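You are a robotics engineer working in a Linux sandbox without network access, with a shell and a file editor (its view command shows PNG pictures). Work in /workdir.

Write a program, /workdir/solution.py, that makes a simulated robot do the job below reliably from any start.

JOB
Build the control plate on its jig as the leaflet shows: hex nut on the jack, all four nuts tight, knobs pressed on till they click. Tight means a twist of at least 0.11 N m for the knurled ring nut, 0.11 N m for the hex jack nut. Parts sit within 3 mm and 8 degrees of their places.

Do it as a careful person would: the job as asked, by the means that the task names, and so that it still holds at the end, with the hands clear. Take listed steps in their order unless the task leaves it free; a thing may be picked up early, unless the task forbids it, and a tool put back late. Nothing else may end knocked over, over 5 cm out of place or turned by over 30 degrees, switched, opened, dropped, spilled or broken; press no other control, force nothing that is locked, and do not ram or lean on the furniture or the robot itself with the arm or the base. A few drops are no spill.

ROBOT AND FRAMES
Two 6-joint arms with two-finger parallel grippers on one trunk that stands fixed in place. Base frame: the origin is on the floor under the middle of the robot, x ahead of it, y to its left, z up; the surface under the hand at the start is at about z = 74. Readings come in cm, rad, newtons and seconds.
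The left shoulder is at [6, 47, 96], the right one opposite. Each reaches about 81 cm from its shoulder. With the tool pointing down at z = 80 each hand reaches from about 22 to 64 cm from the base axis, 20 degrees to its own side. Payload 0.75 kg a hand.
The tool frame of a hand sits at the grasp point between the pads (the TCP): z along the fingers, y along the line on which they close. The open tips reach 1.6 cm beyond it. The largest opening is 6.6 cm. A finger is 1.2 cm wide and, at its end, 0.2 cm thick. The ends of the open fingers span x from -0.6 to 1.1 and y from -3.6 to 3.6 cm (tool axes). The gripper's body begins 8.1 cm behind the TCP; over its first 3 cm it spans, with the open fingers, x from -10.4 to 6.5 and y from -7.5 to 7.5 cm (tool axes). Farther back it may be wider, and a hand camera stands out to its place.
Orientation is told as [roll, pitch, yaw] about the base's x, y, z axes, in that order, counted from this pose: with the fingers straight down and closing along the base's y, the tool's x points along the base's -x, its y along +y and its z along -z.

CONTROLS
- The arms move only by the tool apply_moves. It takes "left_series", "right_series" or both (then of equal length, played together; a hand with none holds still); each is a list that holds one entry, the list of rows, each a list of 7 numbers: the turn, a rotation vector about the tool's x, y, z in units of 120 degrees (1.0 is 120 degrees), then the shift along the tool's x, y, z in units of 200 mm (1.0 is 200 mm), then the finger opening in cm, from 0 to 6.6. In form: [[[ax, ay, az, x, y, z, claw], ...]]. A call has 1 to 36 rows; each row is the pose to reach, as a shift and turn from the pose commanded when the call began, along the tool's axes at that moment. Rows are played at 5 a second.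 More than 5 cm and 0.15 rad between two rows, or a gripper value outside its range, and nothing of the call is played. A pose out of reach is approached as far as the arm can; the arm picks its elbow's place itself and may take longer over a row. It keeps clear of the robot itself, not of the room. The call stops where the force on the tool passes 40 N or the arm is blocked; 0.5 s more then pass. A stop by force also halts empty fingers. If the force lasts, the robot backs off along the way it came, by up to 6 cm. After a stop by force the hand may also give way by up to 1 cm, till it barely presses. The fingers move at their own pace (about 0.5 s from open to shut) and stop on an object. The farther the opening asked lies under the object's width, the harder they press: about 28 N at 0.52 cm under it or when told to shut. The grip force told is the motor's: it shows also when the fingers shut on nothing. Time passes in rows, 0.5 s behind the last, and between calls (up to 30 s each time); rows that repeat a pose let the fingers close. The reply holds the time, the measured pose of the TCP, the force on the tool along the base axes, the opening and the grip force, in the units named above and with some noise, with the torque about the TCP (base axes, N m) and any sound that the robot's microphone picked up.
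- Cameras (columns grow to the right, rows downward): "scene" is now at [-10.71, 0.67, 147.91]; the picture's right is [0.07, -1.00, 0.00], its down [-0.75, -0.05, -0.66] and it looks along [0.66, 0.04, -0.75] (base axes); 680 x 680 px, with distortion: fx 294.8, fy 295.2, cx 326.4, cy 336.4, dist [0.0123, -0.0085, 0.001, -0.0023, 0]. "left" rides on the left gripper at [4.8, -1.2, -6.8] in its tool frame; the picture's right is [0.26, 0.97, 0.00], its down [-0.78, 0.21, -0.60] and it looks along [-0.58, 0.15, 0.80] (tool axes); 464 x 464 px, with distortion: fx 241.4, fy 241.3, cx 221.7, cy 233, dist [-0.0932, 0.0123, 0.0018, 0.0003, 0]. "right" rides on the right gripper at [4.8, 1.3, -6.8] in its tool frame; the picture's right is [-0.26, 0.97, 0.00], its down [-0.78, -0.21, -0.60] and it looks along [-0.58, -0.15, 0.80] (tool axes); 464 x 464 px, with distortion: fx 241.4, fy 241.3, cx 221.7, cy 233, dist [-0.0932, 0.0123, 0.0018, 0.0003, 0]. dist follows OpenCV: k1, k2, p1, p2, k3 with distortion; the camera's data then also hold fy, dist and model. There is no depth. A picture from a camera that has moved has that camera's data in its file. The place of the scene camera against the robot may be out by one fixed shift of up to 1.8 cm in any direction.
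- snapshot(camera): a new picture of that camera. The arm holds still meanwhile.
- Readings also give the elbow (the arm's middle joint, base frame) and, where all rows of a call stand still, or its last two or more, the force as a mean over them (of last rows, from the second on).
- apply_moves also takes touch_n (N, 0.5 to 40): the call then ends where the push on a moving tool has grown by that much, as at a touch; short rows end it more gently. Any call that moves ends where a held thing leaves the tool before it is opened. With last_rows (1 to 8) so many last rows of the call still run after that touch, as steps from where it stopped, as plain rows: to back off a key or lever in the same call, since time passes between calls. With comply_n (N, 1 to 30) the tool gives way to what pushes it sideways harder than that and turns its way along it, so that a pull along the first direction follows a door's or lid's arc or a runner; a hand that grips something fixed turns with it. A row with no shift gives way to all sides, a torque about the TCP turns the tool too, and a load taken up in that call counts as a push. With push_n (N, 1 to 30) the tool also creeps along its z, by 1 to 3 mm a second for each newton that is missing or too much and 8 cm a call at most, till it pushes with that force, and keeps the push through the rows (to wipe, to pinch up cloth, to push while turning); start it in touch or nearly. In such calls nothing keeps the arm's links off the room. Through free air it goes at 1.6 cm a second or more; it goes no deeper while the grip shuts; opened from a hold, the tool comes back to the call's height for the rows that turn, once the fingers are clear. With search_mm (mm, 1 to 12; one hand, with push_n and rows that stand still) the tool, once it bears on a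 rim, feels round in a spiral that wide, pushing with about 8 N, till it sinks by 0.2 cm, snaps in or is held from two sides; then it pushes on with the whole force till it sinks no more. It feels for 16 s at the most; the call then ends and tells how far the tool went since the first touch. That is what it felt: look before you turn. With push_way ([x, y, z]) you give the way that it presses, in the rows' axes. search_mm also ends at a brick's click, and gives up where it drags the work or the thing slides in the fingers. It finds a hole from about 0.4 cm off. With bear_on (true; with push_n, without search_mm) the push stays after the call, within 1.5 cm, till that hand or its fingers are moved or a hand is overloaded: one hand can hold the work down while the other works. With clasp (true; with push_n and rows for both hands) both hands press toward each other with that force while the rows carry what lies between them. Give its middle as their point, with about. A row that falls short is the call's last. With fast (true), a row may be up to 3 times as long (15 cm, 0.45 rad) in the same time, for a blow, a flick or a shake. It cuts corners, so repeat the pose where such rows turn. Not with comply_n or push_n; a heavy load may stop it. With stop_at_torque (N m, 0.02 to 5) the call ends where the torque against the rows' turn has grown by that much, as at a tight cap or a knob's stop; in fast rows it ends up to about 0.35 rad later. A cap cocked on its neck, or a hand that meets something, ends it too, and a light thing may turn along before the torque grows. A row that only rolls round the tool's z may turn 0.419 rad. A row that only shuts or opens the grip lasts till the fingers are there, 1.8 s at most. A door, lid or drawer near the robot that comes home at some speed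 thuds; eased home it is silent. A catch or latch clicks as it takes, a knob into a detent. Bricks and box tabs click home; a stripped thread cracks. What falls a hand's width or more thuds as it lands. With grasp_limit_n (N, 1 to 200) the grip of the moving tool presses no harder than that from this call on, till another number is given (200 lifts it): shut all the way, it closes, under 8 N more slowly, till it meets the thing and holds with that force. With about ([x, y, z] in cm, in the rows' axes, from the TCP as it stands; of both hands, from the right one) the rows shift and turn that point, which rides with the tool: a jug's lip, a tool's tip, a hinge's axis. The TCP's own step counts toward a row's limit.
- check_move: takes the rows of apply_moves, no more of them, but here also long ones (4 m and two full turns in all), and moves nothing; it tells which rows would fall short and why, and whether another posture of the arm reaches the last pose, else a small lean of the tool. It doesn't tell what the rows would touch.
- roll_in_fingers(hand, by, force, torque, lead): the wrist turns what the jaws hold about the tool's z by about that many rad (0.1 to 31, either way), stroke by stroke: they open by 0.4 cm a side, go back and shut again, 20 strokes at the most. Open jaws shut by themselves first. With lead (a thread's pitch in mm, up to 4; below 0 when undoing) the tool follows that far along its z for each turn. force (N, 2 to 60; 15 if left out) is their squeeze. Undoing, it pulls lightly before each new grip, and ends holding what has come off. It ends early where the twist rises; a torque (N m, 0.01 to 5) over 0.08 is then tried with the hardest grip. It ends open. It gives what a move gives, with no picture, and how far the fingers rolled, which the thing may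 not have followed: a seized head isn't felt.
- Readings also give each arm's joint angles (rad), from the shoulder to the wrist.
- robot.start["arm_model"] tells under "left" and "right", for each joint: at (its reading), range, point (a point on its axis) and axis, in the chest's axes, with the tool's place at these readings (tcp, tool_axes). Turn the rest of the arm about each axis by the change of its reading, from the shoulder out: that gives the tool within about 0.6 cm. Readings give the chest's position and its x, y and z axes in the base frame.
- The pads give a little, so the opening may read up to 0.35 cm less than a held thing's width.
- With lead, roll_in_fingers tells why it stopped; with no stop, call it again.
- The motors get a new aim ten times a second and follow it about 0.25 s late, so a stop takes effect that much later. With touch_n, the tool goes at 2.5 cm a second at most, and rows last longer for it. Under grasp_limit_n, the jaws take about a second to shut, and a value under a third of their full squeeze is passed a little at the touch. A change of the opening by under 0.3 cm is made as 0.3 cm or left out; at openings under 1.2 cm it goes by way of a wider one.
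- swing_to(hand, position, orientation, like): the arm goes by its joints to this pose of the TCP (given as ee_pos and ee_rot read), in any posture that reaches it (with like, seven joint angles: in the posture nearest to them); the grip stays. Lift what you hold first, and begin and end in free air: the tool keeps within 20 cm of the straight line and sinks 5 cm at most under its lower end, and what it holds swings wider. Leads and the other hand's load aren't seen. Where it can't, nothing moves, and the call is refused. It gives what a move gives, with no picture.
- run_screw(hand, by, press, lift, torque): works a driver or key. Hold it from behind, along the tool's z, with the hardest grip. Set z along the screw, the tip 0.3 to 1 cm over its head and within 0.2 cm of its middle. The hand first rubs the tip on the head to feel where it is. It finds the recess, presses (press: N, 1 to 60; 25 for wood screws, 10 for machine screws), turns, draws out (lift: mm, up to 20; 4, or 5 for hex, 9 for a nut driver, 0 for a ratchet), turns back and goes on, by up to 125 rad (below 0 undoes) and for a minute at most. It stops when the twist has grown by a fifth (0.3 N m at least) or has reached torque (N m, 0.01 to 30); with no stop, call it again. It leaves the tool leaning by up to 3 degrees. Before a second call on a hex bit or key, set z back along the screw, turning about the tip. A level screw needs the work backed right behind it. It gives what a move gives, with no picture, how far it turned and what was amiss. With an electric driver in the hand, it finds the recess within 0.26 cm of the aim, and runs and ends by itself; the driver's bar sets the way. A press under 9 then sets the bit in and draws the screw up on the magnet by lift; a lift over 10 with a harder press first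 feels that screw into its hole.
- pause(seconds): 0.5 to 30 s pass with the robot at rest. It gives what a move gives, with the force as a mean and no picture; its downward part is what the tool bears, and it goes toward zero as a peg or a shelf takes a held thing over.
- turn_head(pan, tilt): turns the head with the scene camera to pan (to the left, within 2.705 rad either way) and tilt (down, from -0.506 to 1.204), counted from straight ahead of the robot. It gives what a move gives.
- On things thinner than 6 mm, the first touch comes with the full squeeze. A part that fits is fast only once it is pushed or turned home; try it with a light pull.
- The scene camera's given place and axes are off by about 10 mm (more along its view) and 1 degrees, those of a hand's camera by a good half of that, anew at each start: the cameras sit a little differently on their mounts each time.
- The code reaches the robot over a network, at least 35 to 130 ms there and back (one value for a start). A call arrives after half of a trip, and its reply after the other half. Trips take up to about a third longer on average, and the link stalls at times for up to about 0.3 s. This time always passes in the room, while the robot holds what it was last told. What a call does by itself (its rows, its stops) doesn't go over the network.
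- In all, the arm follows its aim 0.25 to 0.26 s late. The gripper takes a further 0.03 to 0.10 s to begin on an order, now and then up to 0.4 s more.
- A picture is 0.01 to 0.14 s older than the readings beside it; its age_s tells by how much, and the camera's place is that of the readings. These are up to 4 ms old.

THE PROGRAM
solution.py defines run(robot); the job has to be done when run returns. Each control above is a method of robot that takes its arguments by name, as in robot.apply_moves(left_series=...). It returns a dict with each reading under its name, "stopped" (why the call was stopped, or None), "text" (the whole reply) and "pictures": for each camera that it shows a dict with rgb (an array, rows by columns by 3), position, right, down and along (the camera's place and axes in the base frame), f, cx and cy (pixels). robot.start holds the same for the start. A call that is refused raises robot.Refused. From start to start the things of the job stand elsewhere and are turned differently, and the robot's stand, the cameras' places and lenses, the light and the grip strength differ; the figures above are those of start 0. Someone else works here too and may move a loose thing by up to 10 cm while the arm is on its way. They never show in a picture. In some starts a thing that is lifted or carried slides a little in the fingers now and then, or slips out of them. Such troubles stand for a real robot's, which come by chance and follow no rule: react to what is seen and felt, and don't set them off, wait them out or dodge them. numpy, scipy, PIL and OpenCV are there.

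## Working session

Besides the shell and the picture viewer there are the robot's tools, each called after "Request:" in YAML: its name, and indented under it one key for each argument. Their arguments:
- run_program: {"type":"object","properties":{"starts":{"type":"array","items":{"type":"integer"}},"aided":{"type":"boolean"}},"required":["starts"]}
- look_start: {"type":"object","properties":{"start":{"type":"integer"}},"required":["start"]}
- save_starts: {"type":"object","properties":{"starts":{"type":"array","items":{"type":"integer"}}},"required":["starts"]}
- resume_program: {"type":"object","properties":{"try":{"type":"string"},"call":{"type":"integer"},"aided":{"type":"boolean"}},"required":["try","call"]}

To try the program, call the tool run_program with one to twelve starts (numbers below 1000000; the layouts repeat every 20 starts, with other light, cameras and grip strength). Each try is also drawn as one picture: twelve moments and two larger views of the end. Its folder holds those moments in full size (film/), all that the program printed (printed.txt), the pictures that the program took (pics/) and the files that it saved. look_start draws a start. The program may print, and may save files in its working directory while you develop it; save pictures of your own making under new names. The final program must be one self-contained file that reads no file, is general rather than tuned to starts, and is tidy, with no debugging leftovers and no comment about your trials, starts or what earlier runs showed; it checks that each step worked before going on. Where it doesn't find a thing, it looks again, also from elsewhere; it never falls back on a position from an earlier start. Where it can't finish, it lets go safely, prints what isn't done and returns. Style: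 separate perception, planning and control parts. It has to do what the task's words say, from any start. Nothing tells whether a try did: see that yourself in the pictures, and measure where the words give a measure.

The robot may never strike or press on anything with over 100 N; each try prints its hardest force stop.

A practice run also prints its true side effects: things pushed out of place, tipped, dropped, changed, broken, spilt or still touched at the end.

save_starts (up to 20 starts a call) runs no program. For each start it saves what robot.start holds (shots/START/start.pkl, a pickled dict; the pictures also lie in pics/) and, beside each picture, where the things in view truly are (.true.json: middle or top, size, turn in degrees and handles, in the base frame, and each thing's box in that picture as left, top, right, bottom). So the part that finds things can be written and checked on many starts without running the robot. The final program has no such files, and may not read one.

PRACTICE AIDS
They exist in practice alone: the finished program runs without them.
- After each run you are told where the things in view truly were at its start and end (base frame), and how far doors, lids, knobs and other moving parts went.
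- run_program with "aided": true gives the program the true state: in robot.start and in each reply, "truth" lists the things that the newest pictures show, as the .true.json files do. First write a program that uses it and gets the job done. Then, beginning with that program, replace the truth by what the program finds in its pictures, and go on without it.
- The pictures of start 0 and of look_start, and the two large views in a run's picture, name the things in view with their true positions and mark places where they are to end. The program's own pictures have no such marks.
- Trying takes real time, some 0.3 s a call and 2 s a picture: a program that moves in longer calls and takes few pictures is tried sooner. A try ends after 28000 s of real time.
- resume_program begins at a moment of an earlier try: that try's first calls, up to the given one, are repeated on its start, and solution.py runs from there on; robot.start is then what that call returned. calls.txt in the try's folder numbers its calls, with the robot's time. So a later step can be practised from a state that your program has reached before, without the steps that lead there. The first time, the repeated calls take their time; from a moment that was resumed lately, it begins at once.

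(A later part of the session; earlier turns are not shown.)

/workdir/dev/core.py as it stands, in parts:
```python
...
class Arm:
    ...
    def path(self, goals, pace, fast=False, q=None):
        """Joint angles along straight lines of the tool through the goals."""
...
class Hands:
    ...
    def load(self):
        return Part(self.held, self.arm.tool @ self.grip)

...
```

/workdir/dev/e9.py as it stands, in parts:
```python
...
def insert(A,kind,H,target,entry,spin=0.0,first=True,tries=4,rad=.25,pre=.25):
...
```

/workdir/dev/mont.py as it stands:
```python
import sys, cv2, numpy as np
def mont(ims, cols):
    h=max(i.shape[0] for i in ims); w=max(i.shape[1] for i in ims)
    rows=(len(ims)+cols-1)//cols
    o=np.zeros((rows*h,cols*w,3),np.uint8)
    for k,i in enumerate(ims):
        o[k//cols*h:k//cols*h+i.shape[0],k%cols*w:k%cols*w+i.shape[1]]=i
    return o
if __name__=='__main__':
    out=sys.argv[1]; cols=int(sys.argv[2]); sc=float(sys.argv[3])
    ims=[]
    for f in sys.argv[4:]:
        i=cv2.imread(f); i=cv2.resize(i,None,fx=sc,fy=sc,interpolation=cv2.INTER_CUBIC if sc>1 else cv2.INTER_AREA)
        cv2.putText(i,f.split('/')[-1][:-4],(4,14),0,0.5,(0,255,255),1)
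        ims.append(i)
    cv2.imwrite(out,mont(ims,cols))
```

View /workdir/v/m.png

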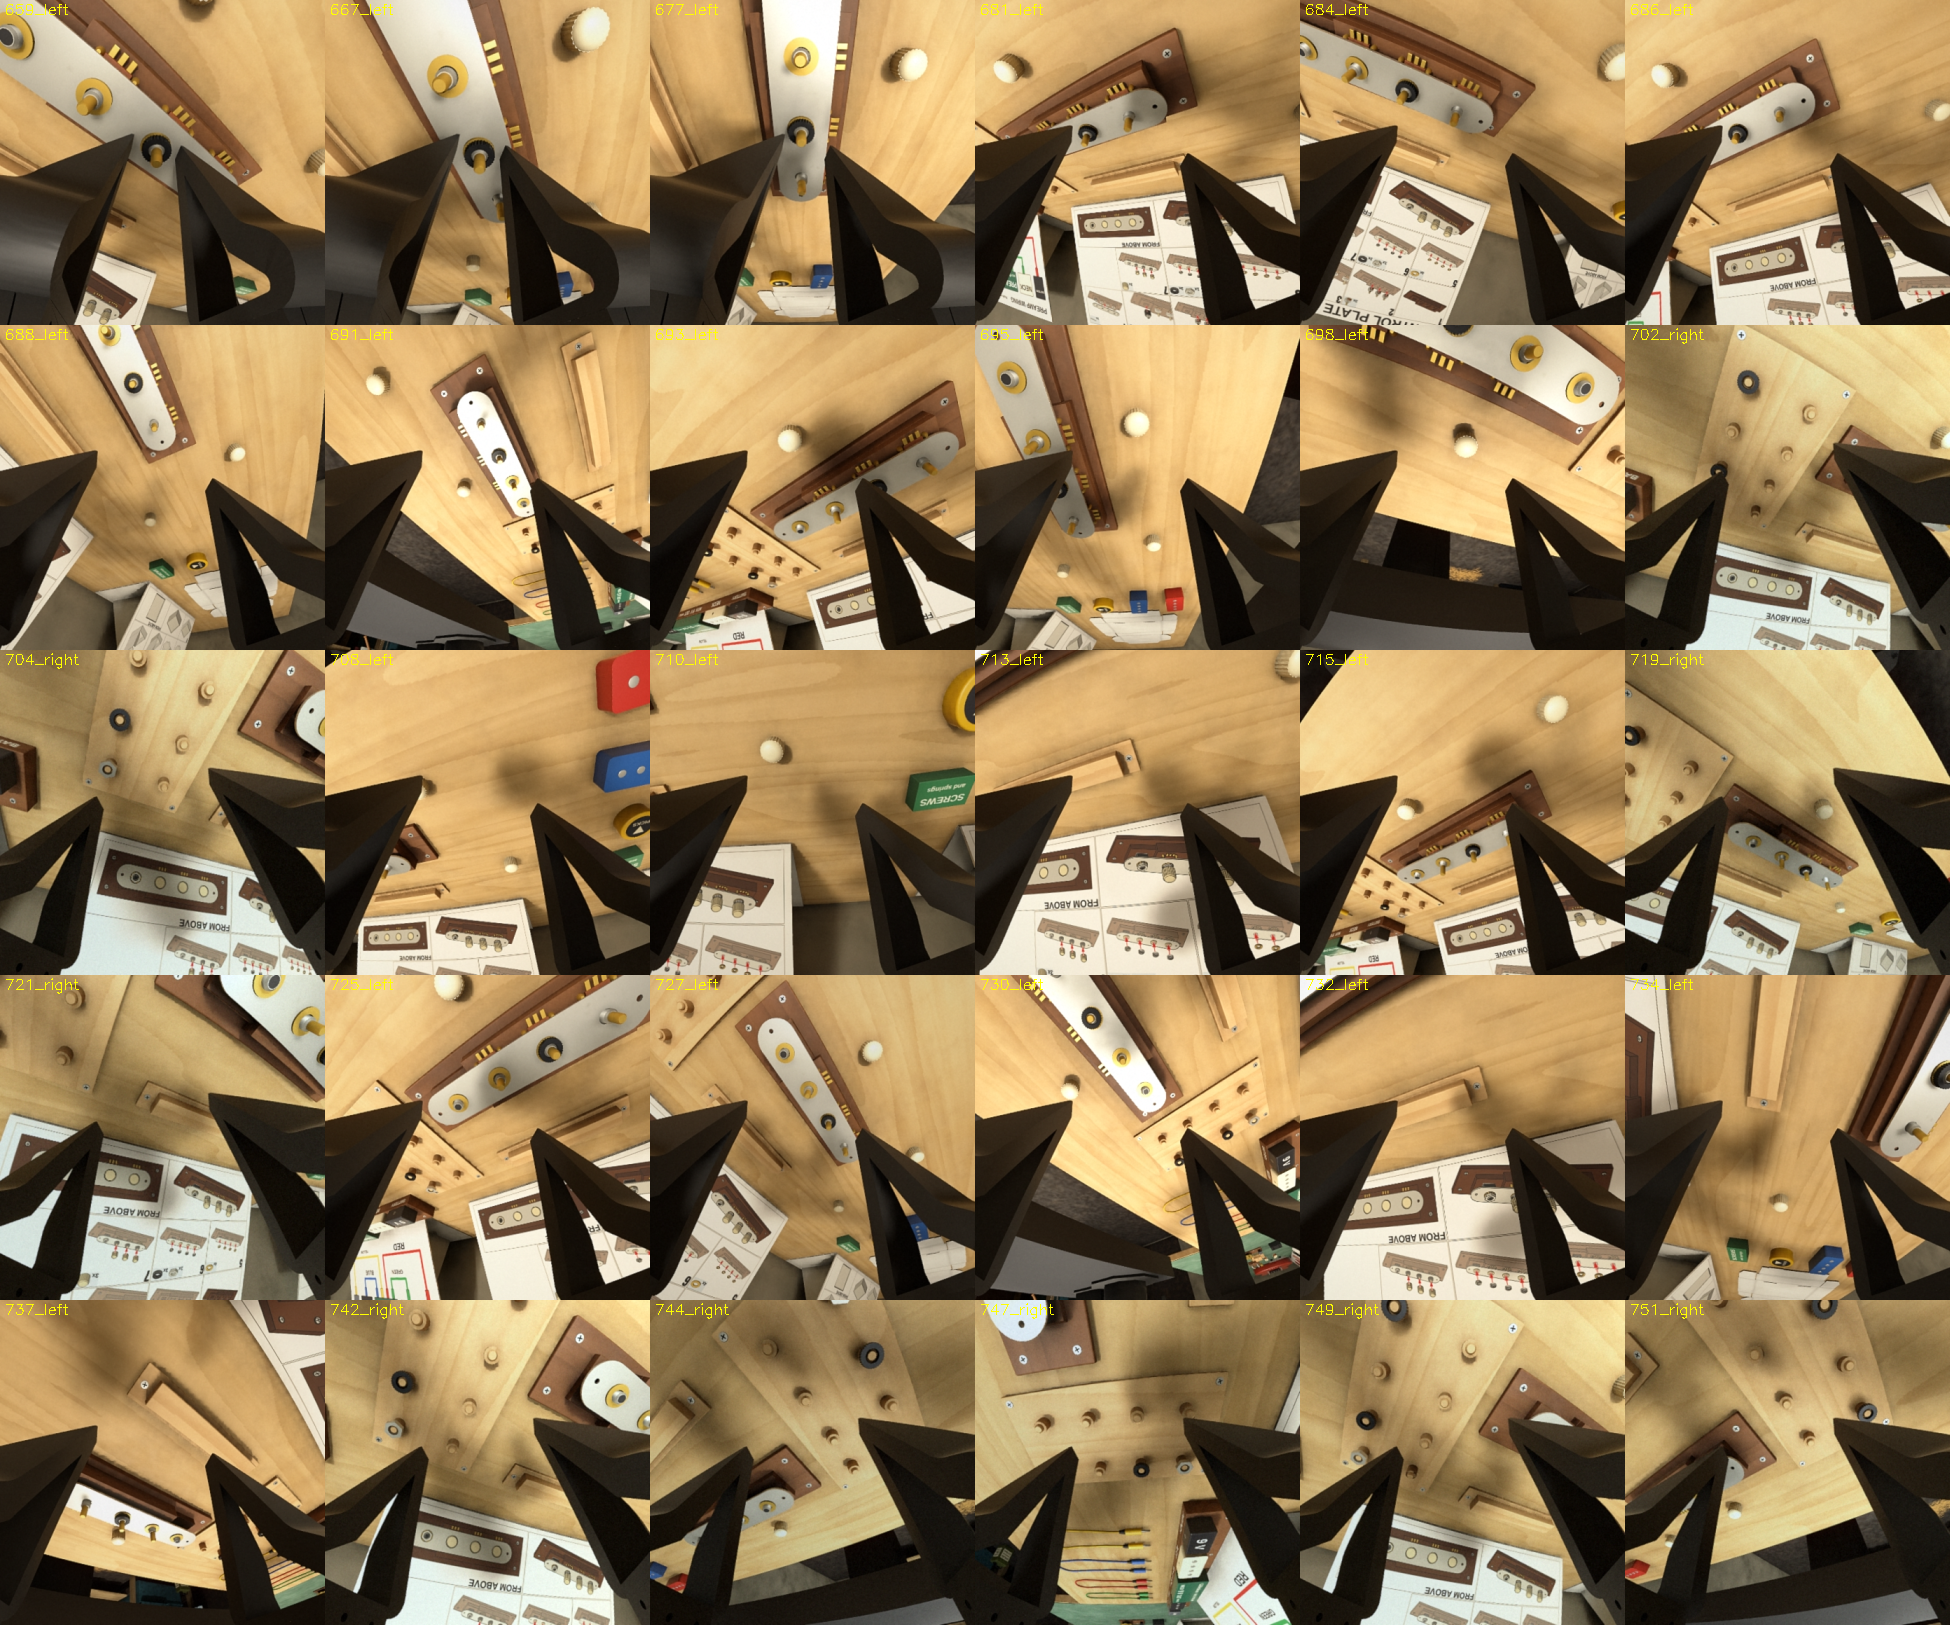

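```bash
cd /workdir; python3 dev/mont.py v/m.png 6 0.7 $(ls runs/058_start249/pics | grep png | sort -n | awk -F_ '$1>=330 && $1<659 {print "runs/058_start249/pics/"$0}' | head -42); ls runs/058_start249/pics | grep png | sort -n | awk -F_ '$1>=330 && $1<659' | wc -l
```

```text
49
```

View /workdir/v/m.png

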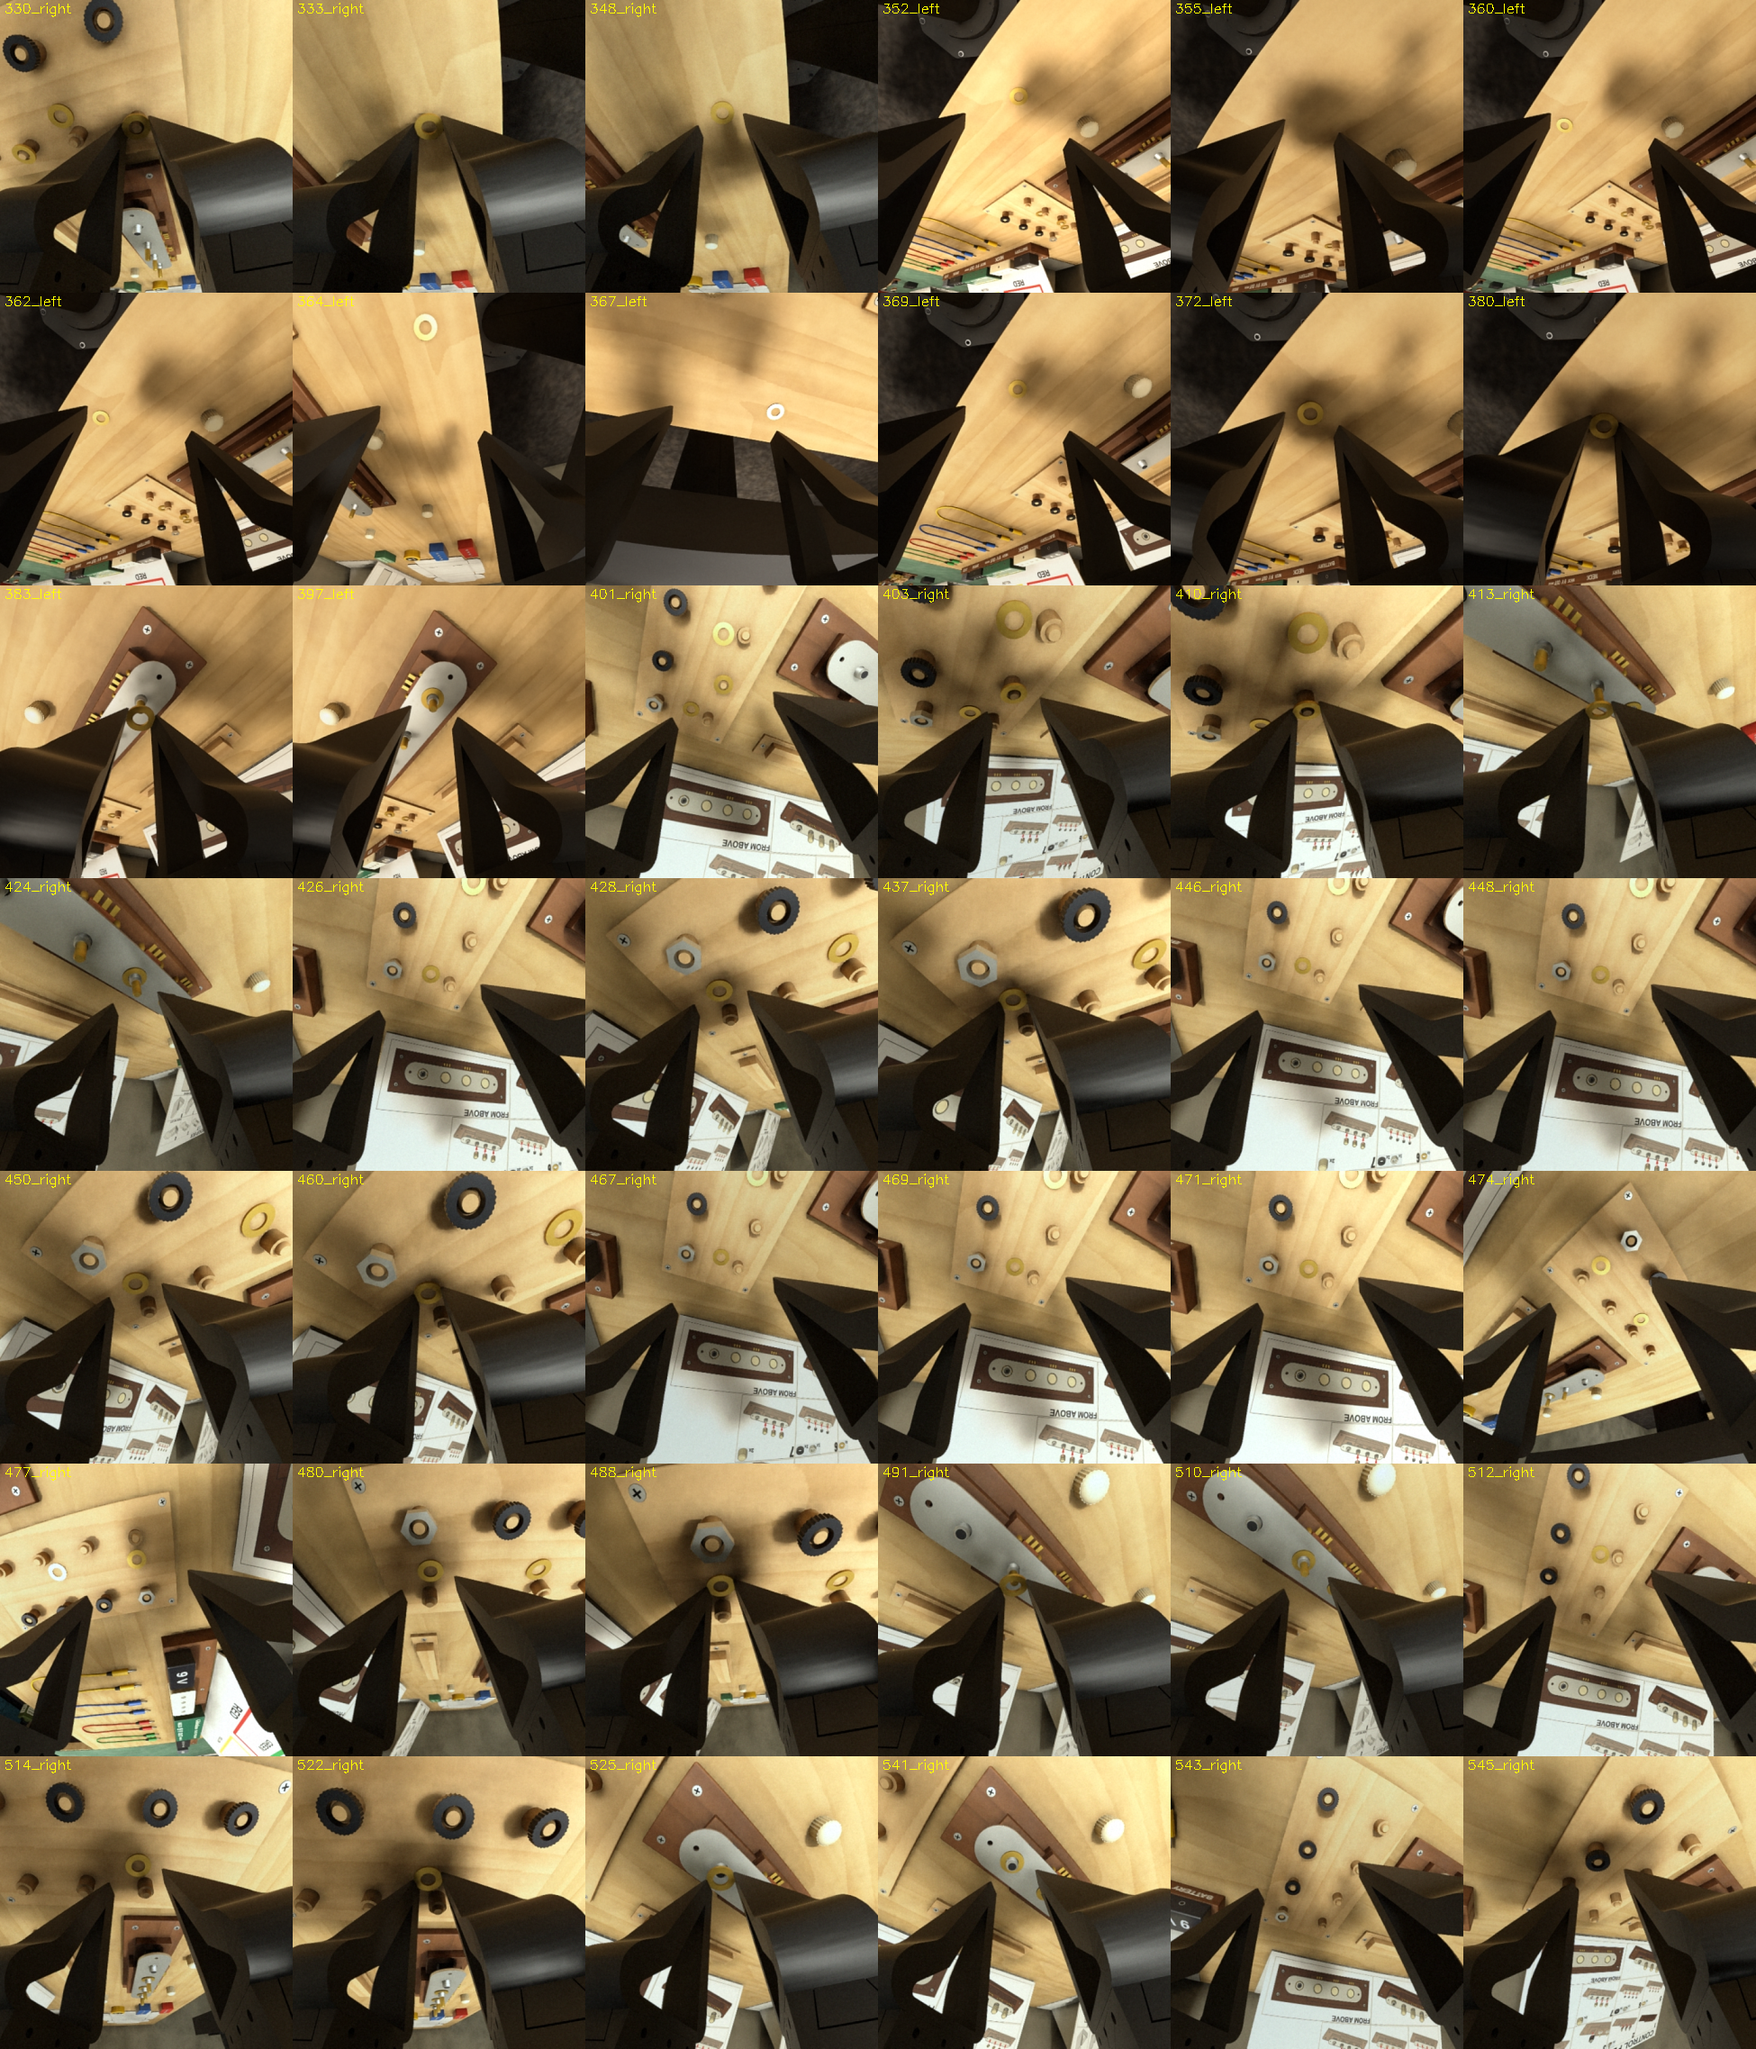

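```bash
cd /workdir; cat > /tmp/crop.py <<'E'
import sys,json,glob,cv2,numpy as np
sys.path.insert(0,'/workdir/dev')
from mont import mont
run=sys.argv[1]; P=np.array(eval(sys.argv[2]),float); lo,hi=int(sys.argv[3]),int(sys.argv[4]); R=float(sys.argv[5]) if len(sys.argv)>5 else 4
ims=[]
for f in sorted(glob.glob(run+'/pics/*.png'),key=lambda f:int(f.split('/')[-1].split('_')[0])):
    n=int(f.split('/')[-1].split('_')[0])
    if not lo<=n<=hi: continue
    c=json.load(open(f[:-3]+'json'))
    c=c.get('camera',c)
    d=P-np.array(c['position']); z=d@c['along']
    if z<2: continue
    fx=c.get('f',c.get('fx')); x,y=d@c['right']/z,d@c['down']/z; k=1-0.09*(x*x+y*y)
    u,v=c['cx']+fx*x*k,c['cy']+fx*y*k
    if not(0<u<464 and 0<v<464) or x*x+y*y>2: continue
    h=int(fx*R/z); im=cv2.copyMakeBorder(cv2.imread(f),h,h,h,h,0)[int(v):int(v)+2*h,int(u):int(u)+2*h]
    im=cv2.resize(im,(300,300),interpolation=cv2.INTER_CUBIC); cv2.putText(im,f.split('/')[-1][:-4],(4,14),0,0.5,(0,255,255),1); ims.append(im)
print(len(ims)); cv2.imwrite('/workdir/v/m.png',mont(ims[:36],6))
E
python3 /tmp/crop.py runs/058_start249 "[45,11.3,77.3]" 395 700 4.5
```

```text
34
```

View /workdir/v/m.png

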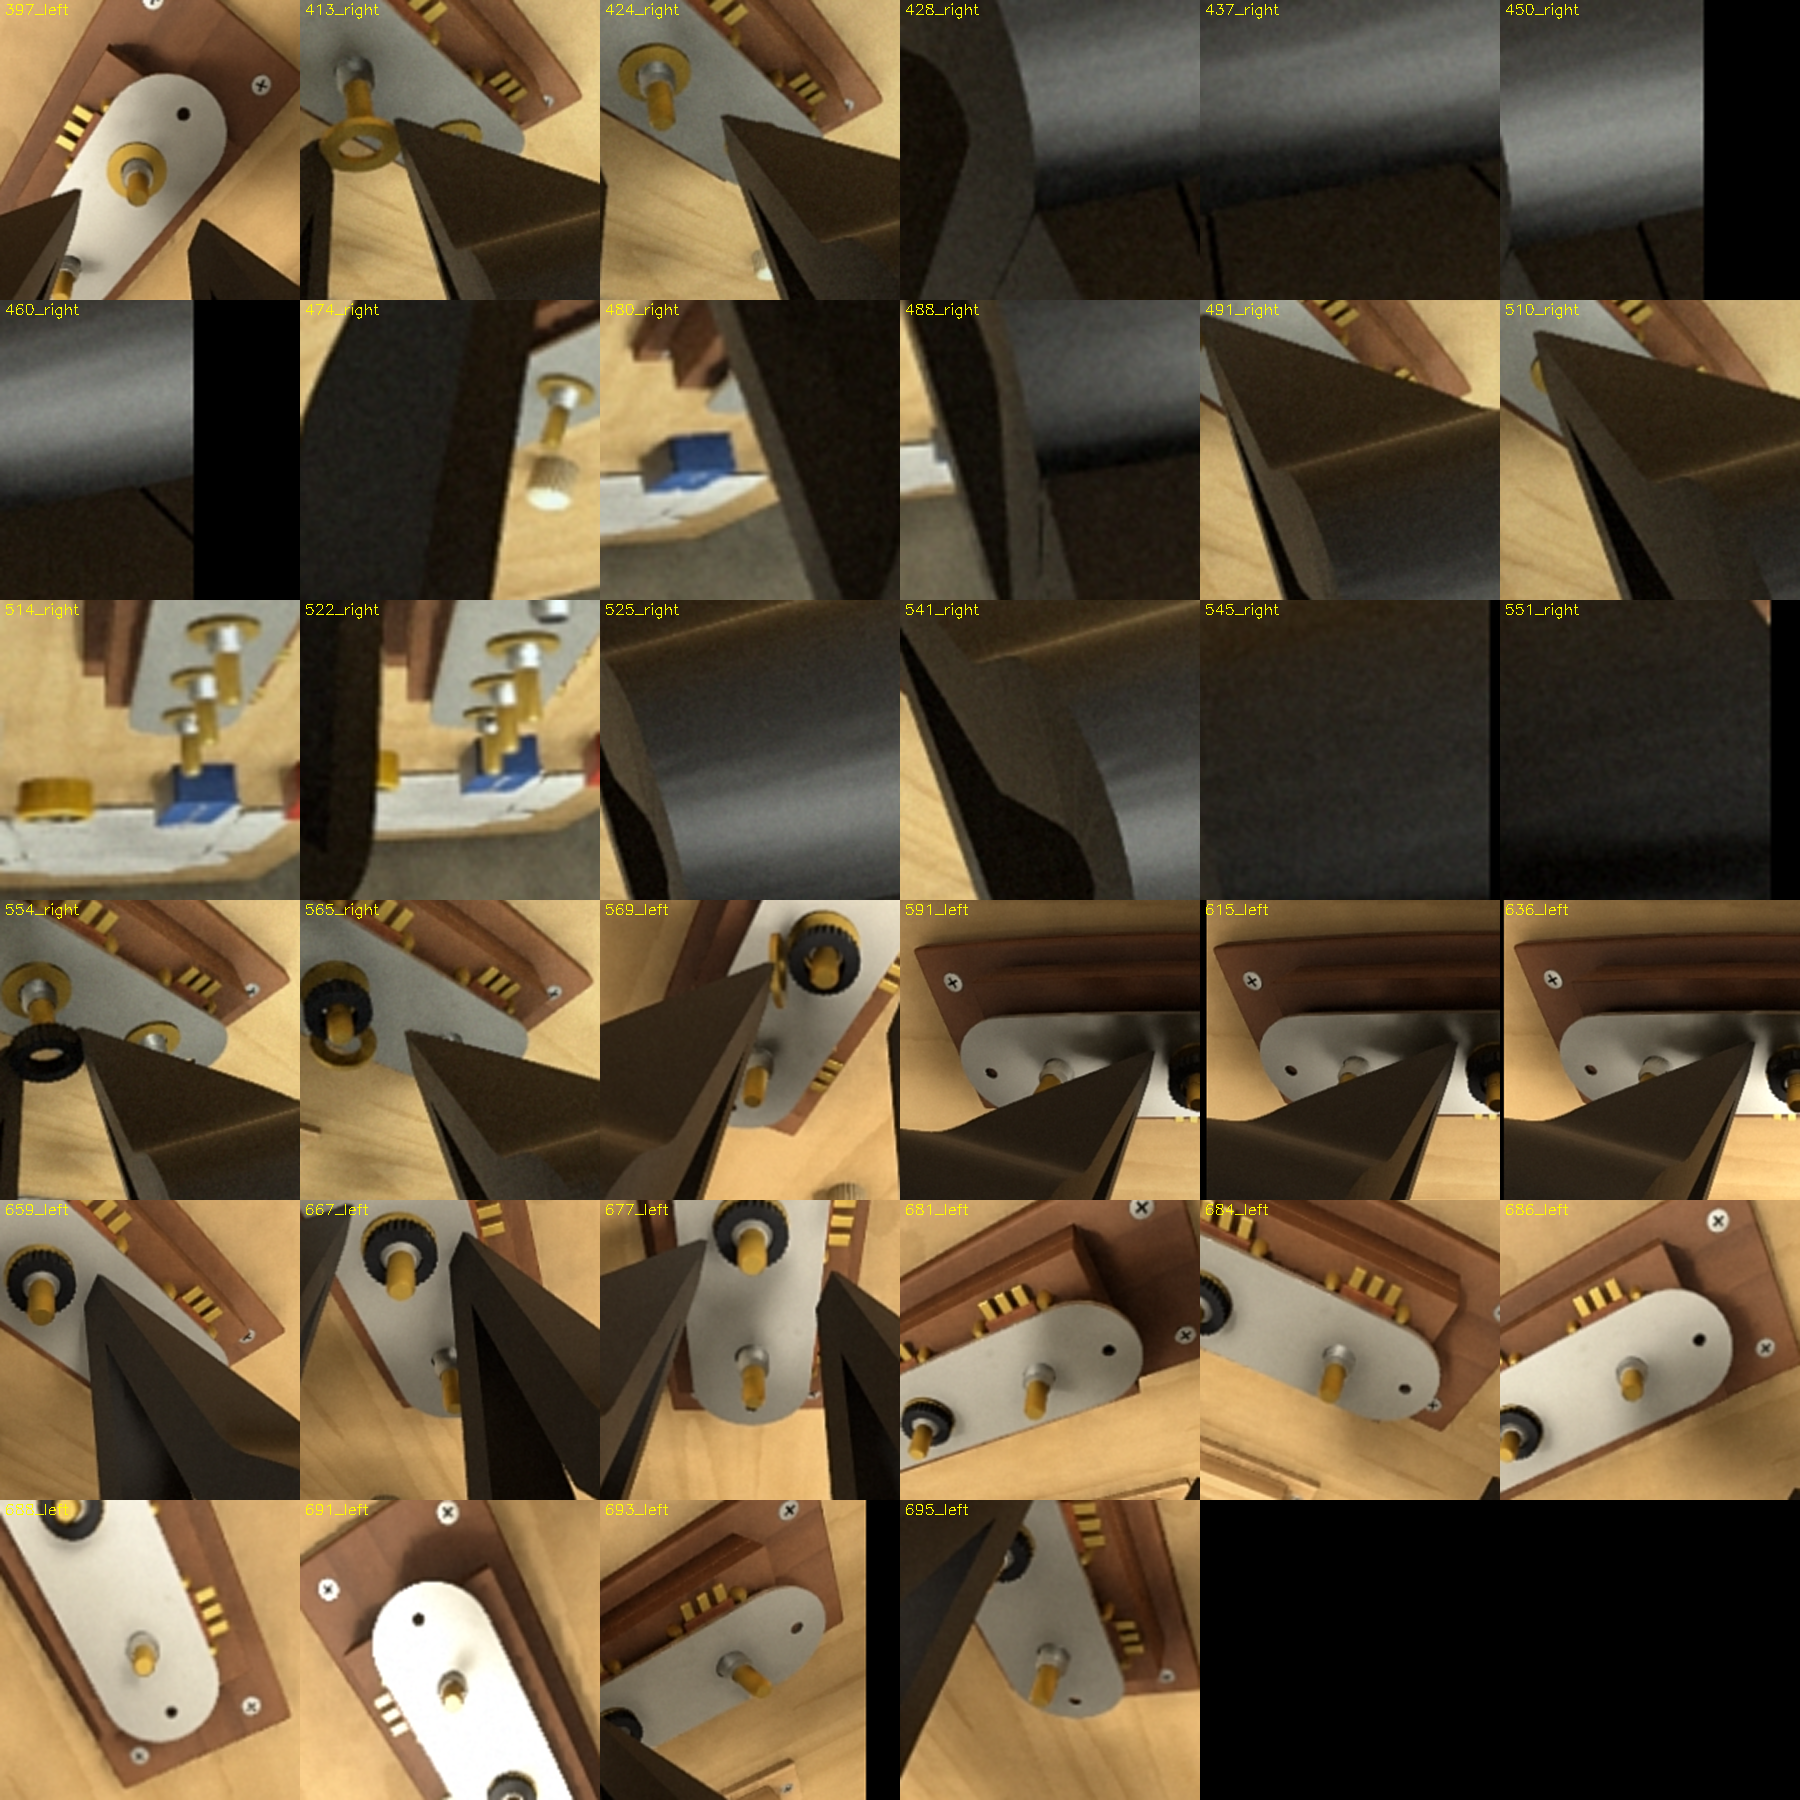

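```bash
cd /workdir; grep -n "" runs/058_start249/calls.txt | sed -n '485,545p' | tr '\n' ';'; cat runs/058_start249/pics/554_right.json; python3 dev/mont.py v/m.png 5 0.8 $(ls runs/058_start249/pics | grep png | sort -n | awk -F_ '$1>=1085 && $1<=1163 {print "runs/058_start249/pics/"$0}' | head -25)
```

```text
485:485 714.3 s apply_moves;486:486 715.3 s apply_moves;487:487 716.4 s apply_moves;488:488 717.6 s apply_moves;489:489 718.8 s apply_moves;490:490 719.8 s apply_moves;491:491 720.8 s apply_moves;492:492 722.4 s apply_moves;493:493 722.4 s snapshot;494:494 725.7 s apply_moves;495:495 725.8 s snapshot;496:496 729.6 s apply_moves;497:497 729.6 s snapshot;498:498 731.0 s apply_moves;499:499 732.4 s apply_moves;500:500 733.6 s apply_moves;501:501 734.6 s apply_moves;502:502 735.5 s apply_moves;503:503 735.6 s snapshot;504:504 737.3 s apply_moves;505:505 741.4 s apply_moves;506:506 741.4 s snapshot;507:507 742.7 s apply_moves;508:508 744.0 s apply_moves;509:509 745.2 s apply_moves;510:510 746.4 s apply_moves;511:511 747.6 s apply_moves;512:512 748.5 s apply_moves;513:513 749.5 s apply_moves;514:514 750.3 s apply_moves;515:515 751.9 s apply_moves;516:516 751.9 s snapshot;517:517 757.4 s apply_moves;518:518 758.1 s swing_to;519:519 761.9 s apply_moves;520:520 762.0 s snapshot;521:521 763.2 s apply_moves;522:522 764.6 s apply_moves;523:523 766.0 s apply_moves;524:524 767.0 s apply_moves;525:525 768.0 s apply_moves;526:526 773.7 s apply_moves;527:527 775.7 s apply_moves;528:528 777.7 s apply_moves;529:529 778.7 s apply_moves;530:530 779.6 s apply_moves;531:531 781.6 s apply_moves;532:532 783.6 s apply_moves;533:533 784.6 s apply_moves;534:534 786.6 s apply_moves;535:535 787.7 s apply_moves;536:536 788.9 s apply_moves;537:537 791.8 s apply_moves;538:538 793.8 s apply_moves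;539:539 794.7 s apply_moves;540:540 795.7 s apply_moves;541:541 795.8 s snapshot;542:542 798.0 s apply_moves;543:543 800.0 s apply_moves;544:544 801.1 s apply_moves;545:545 803.1 s apply_moves;{"position": [39.11, 2.45, 84.91], "right": [-0.6202, 0.7822, 0.0597], "down": [0.414, 0.2617, 0.8718], "along": [0.6664, 0.5654, -0.4861], "f": 241.4, "cx": 221.7, "cy": 233.0, "fy": 241.3, "dist": [-0.0932, 0.0123, 0.0018, 0.0003, 0], "model": "radial", "age_s": 0.026}
```

View /workdir/v/m.png

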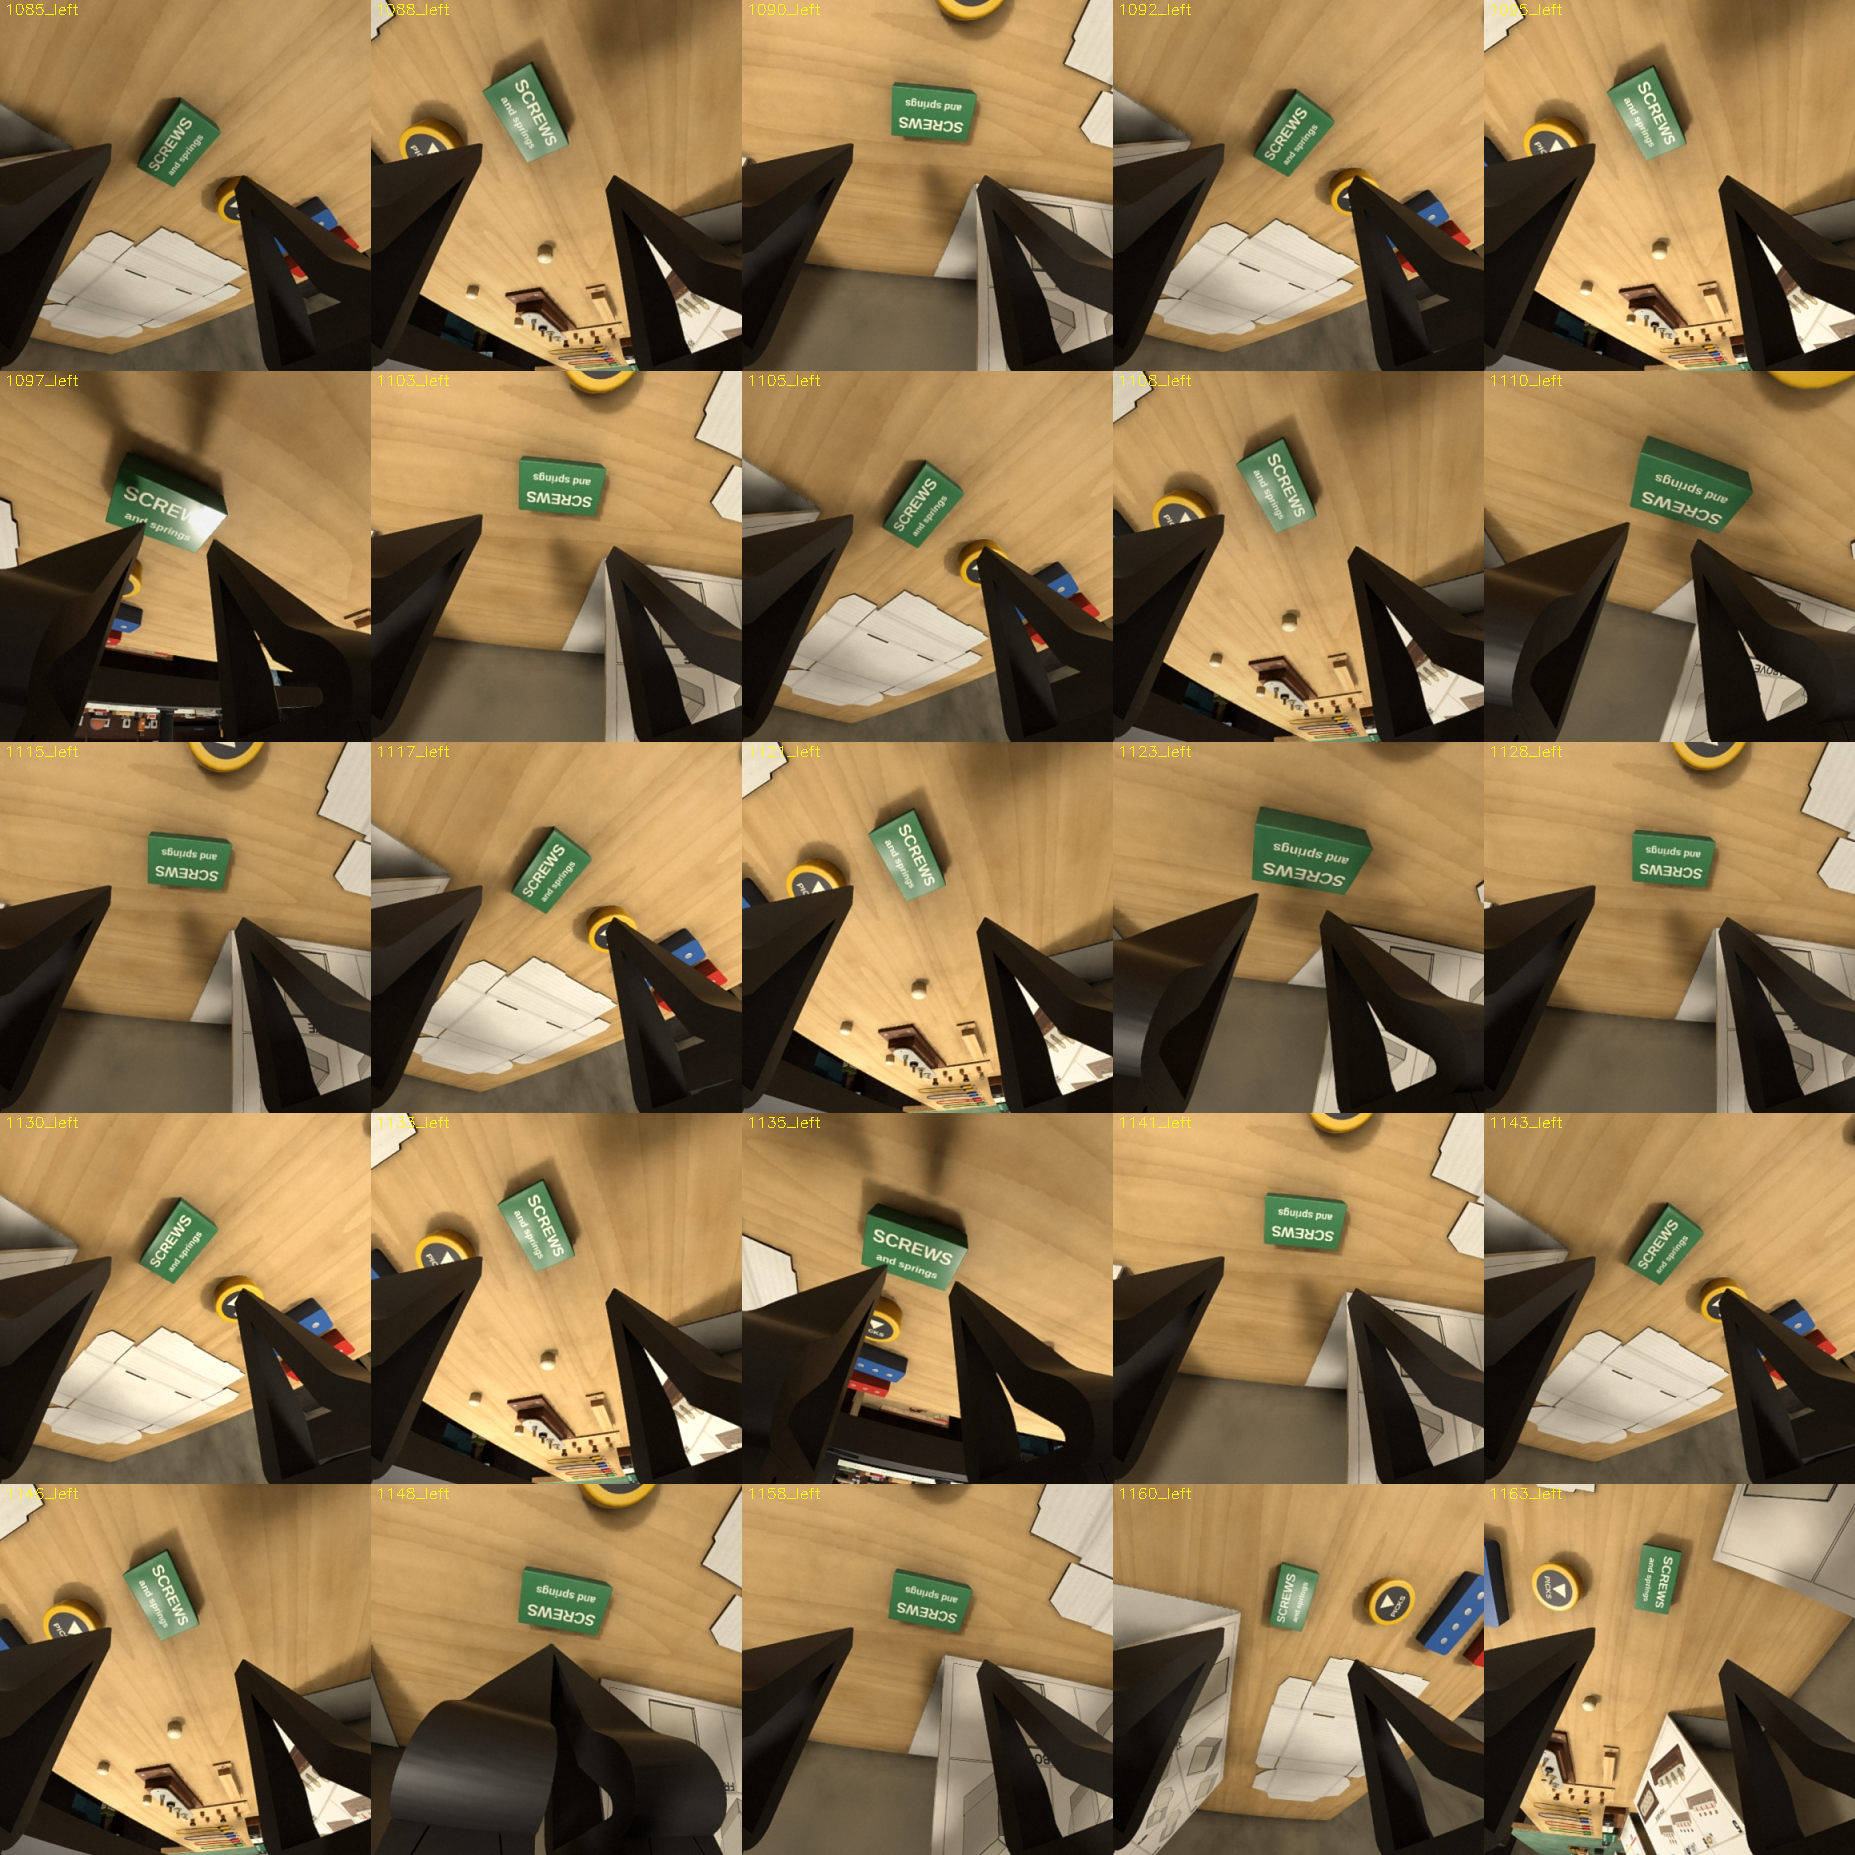

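```bash
cd /workdir; python3 /tmp/crop.py runs/058_start249 "[46.5,6,76]" 554 1030 7
```

```text
83
```

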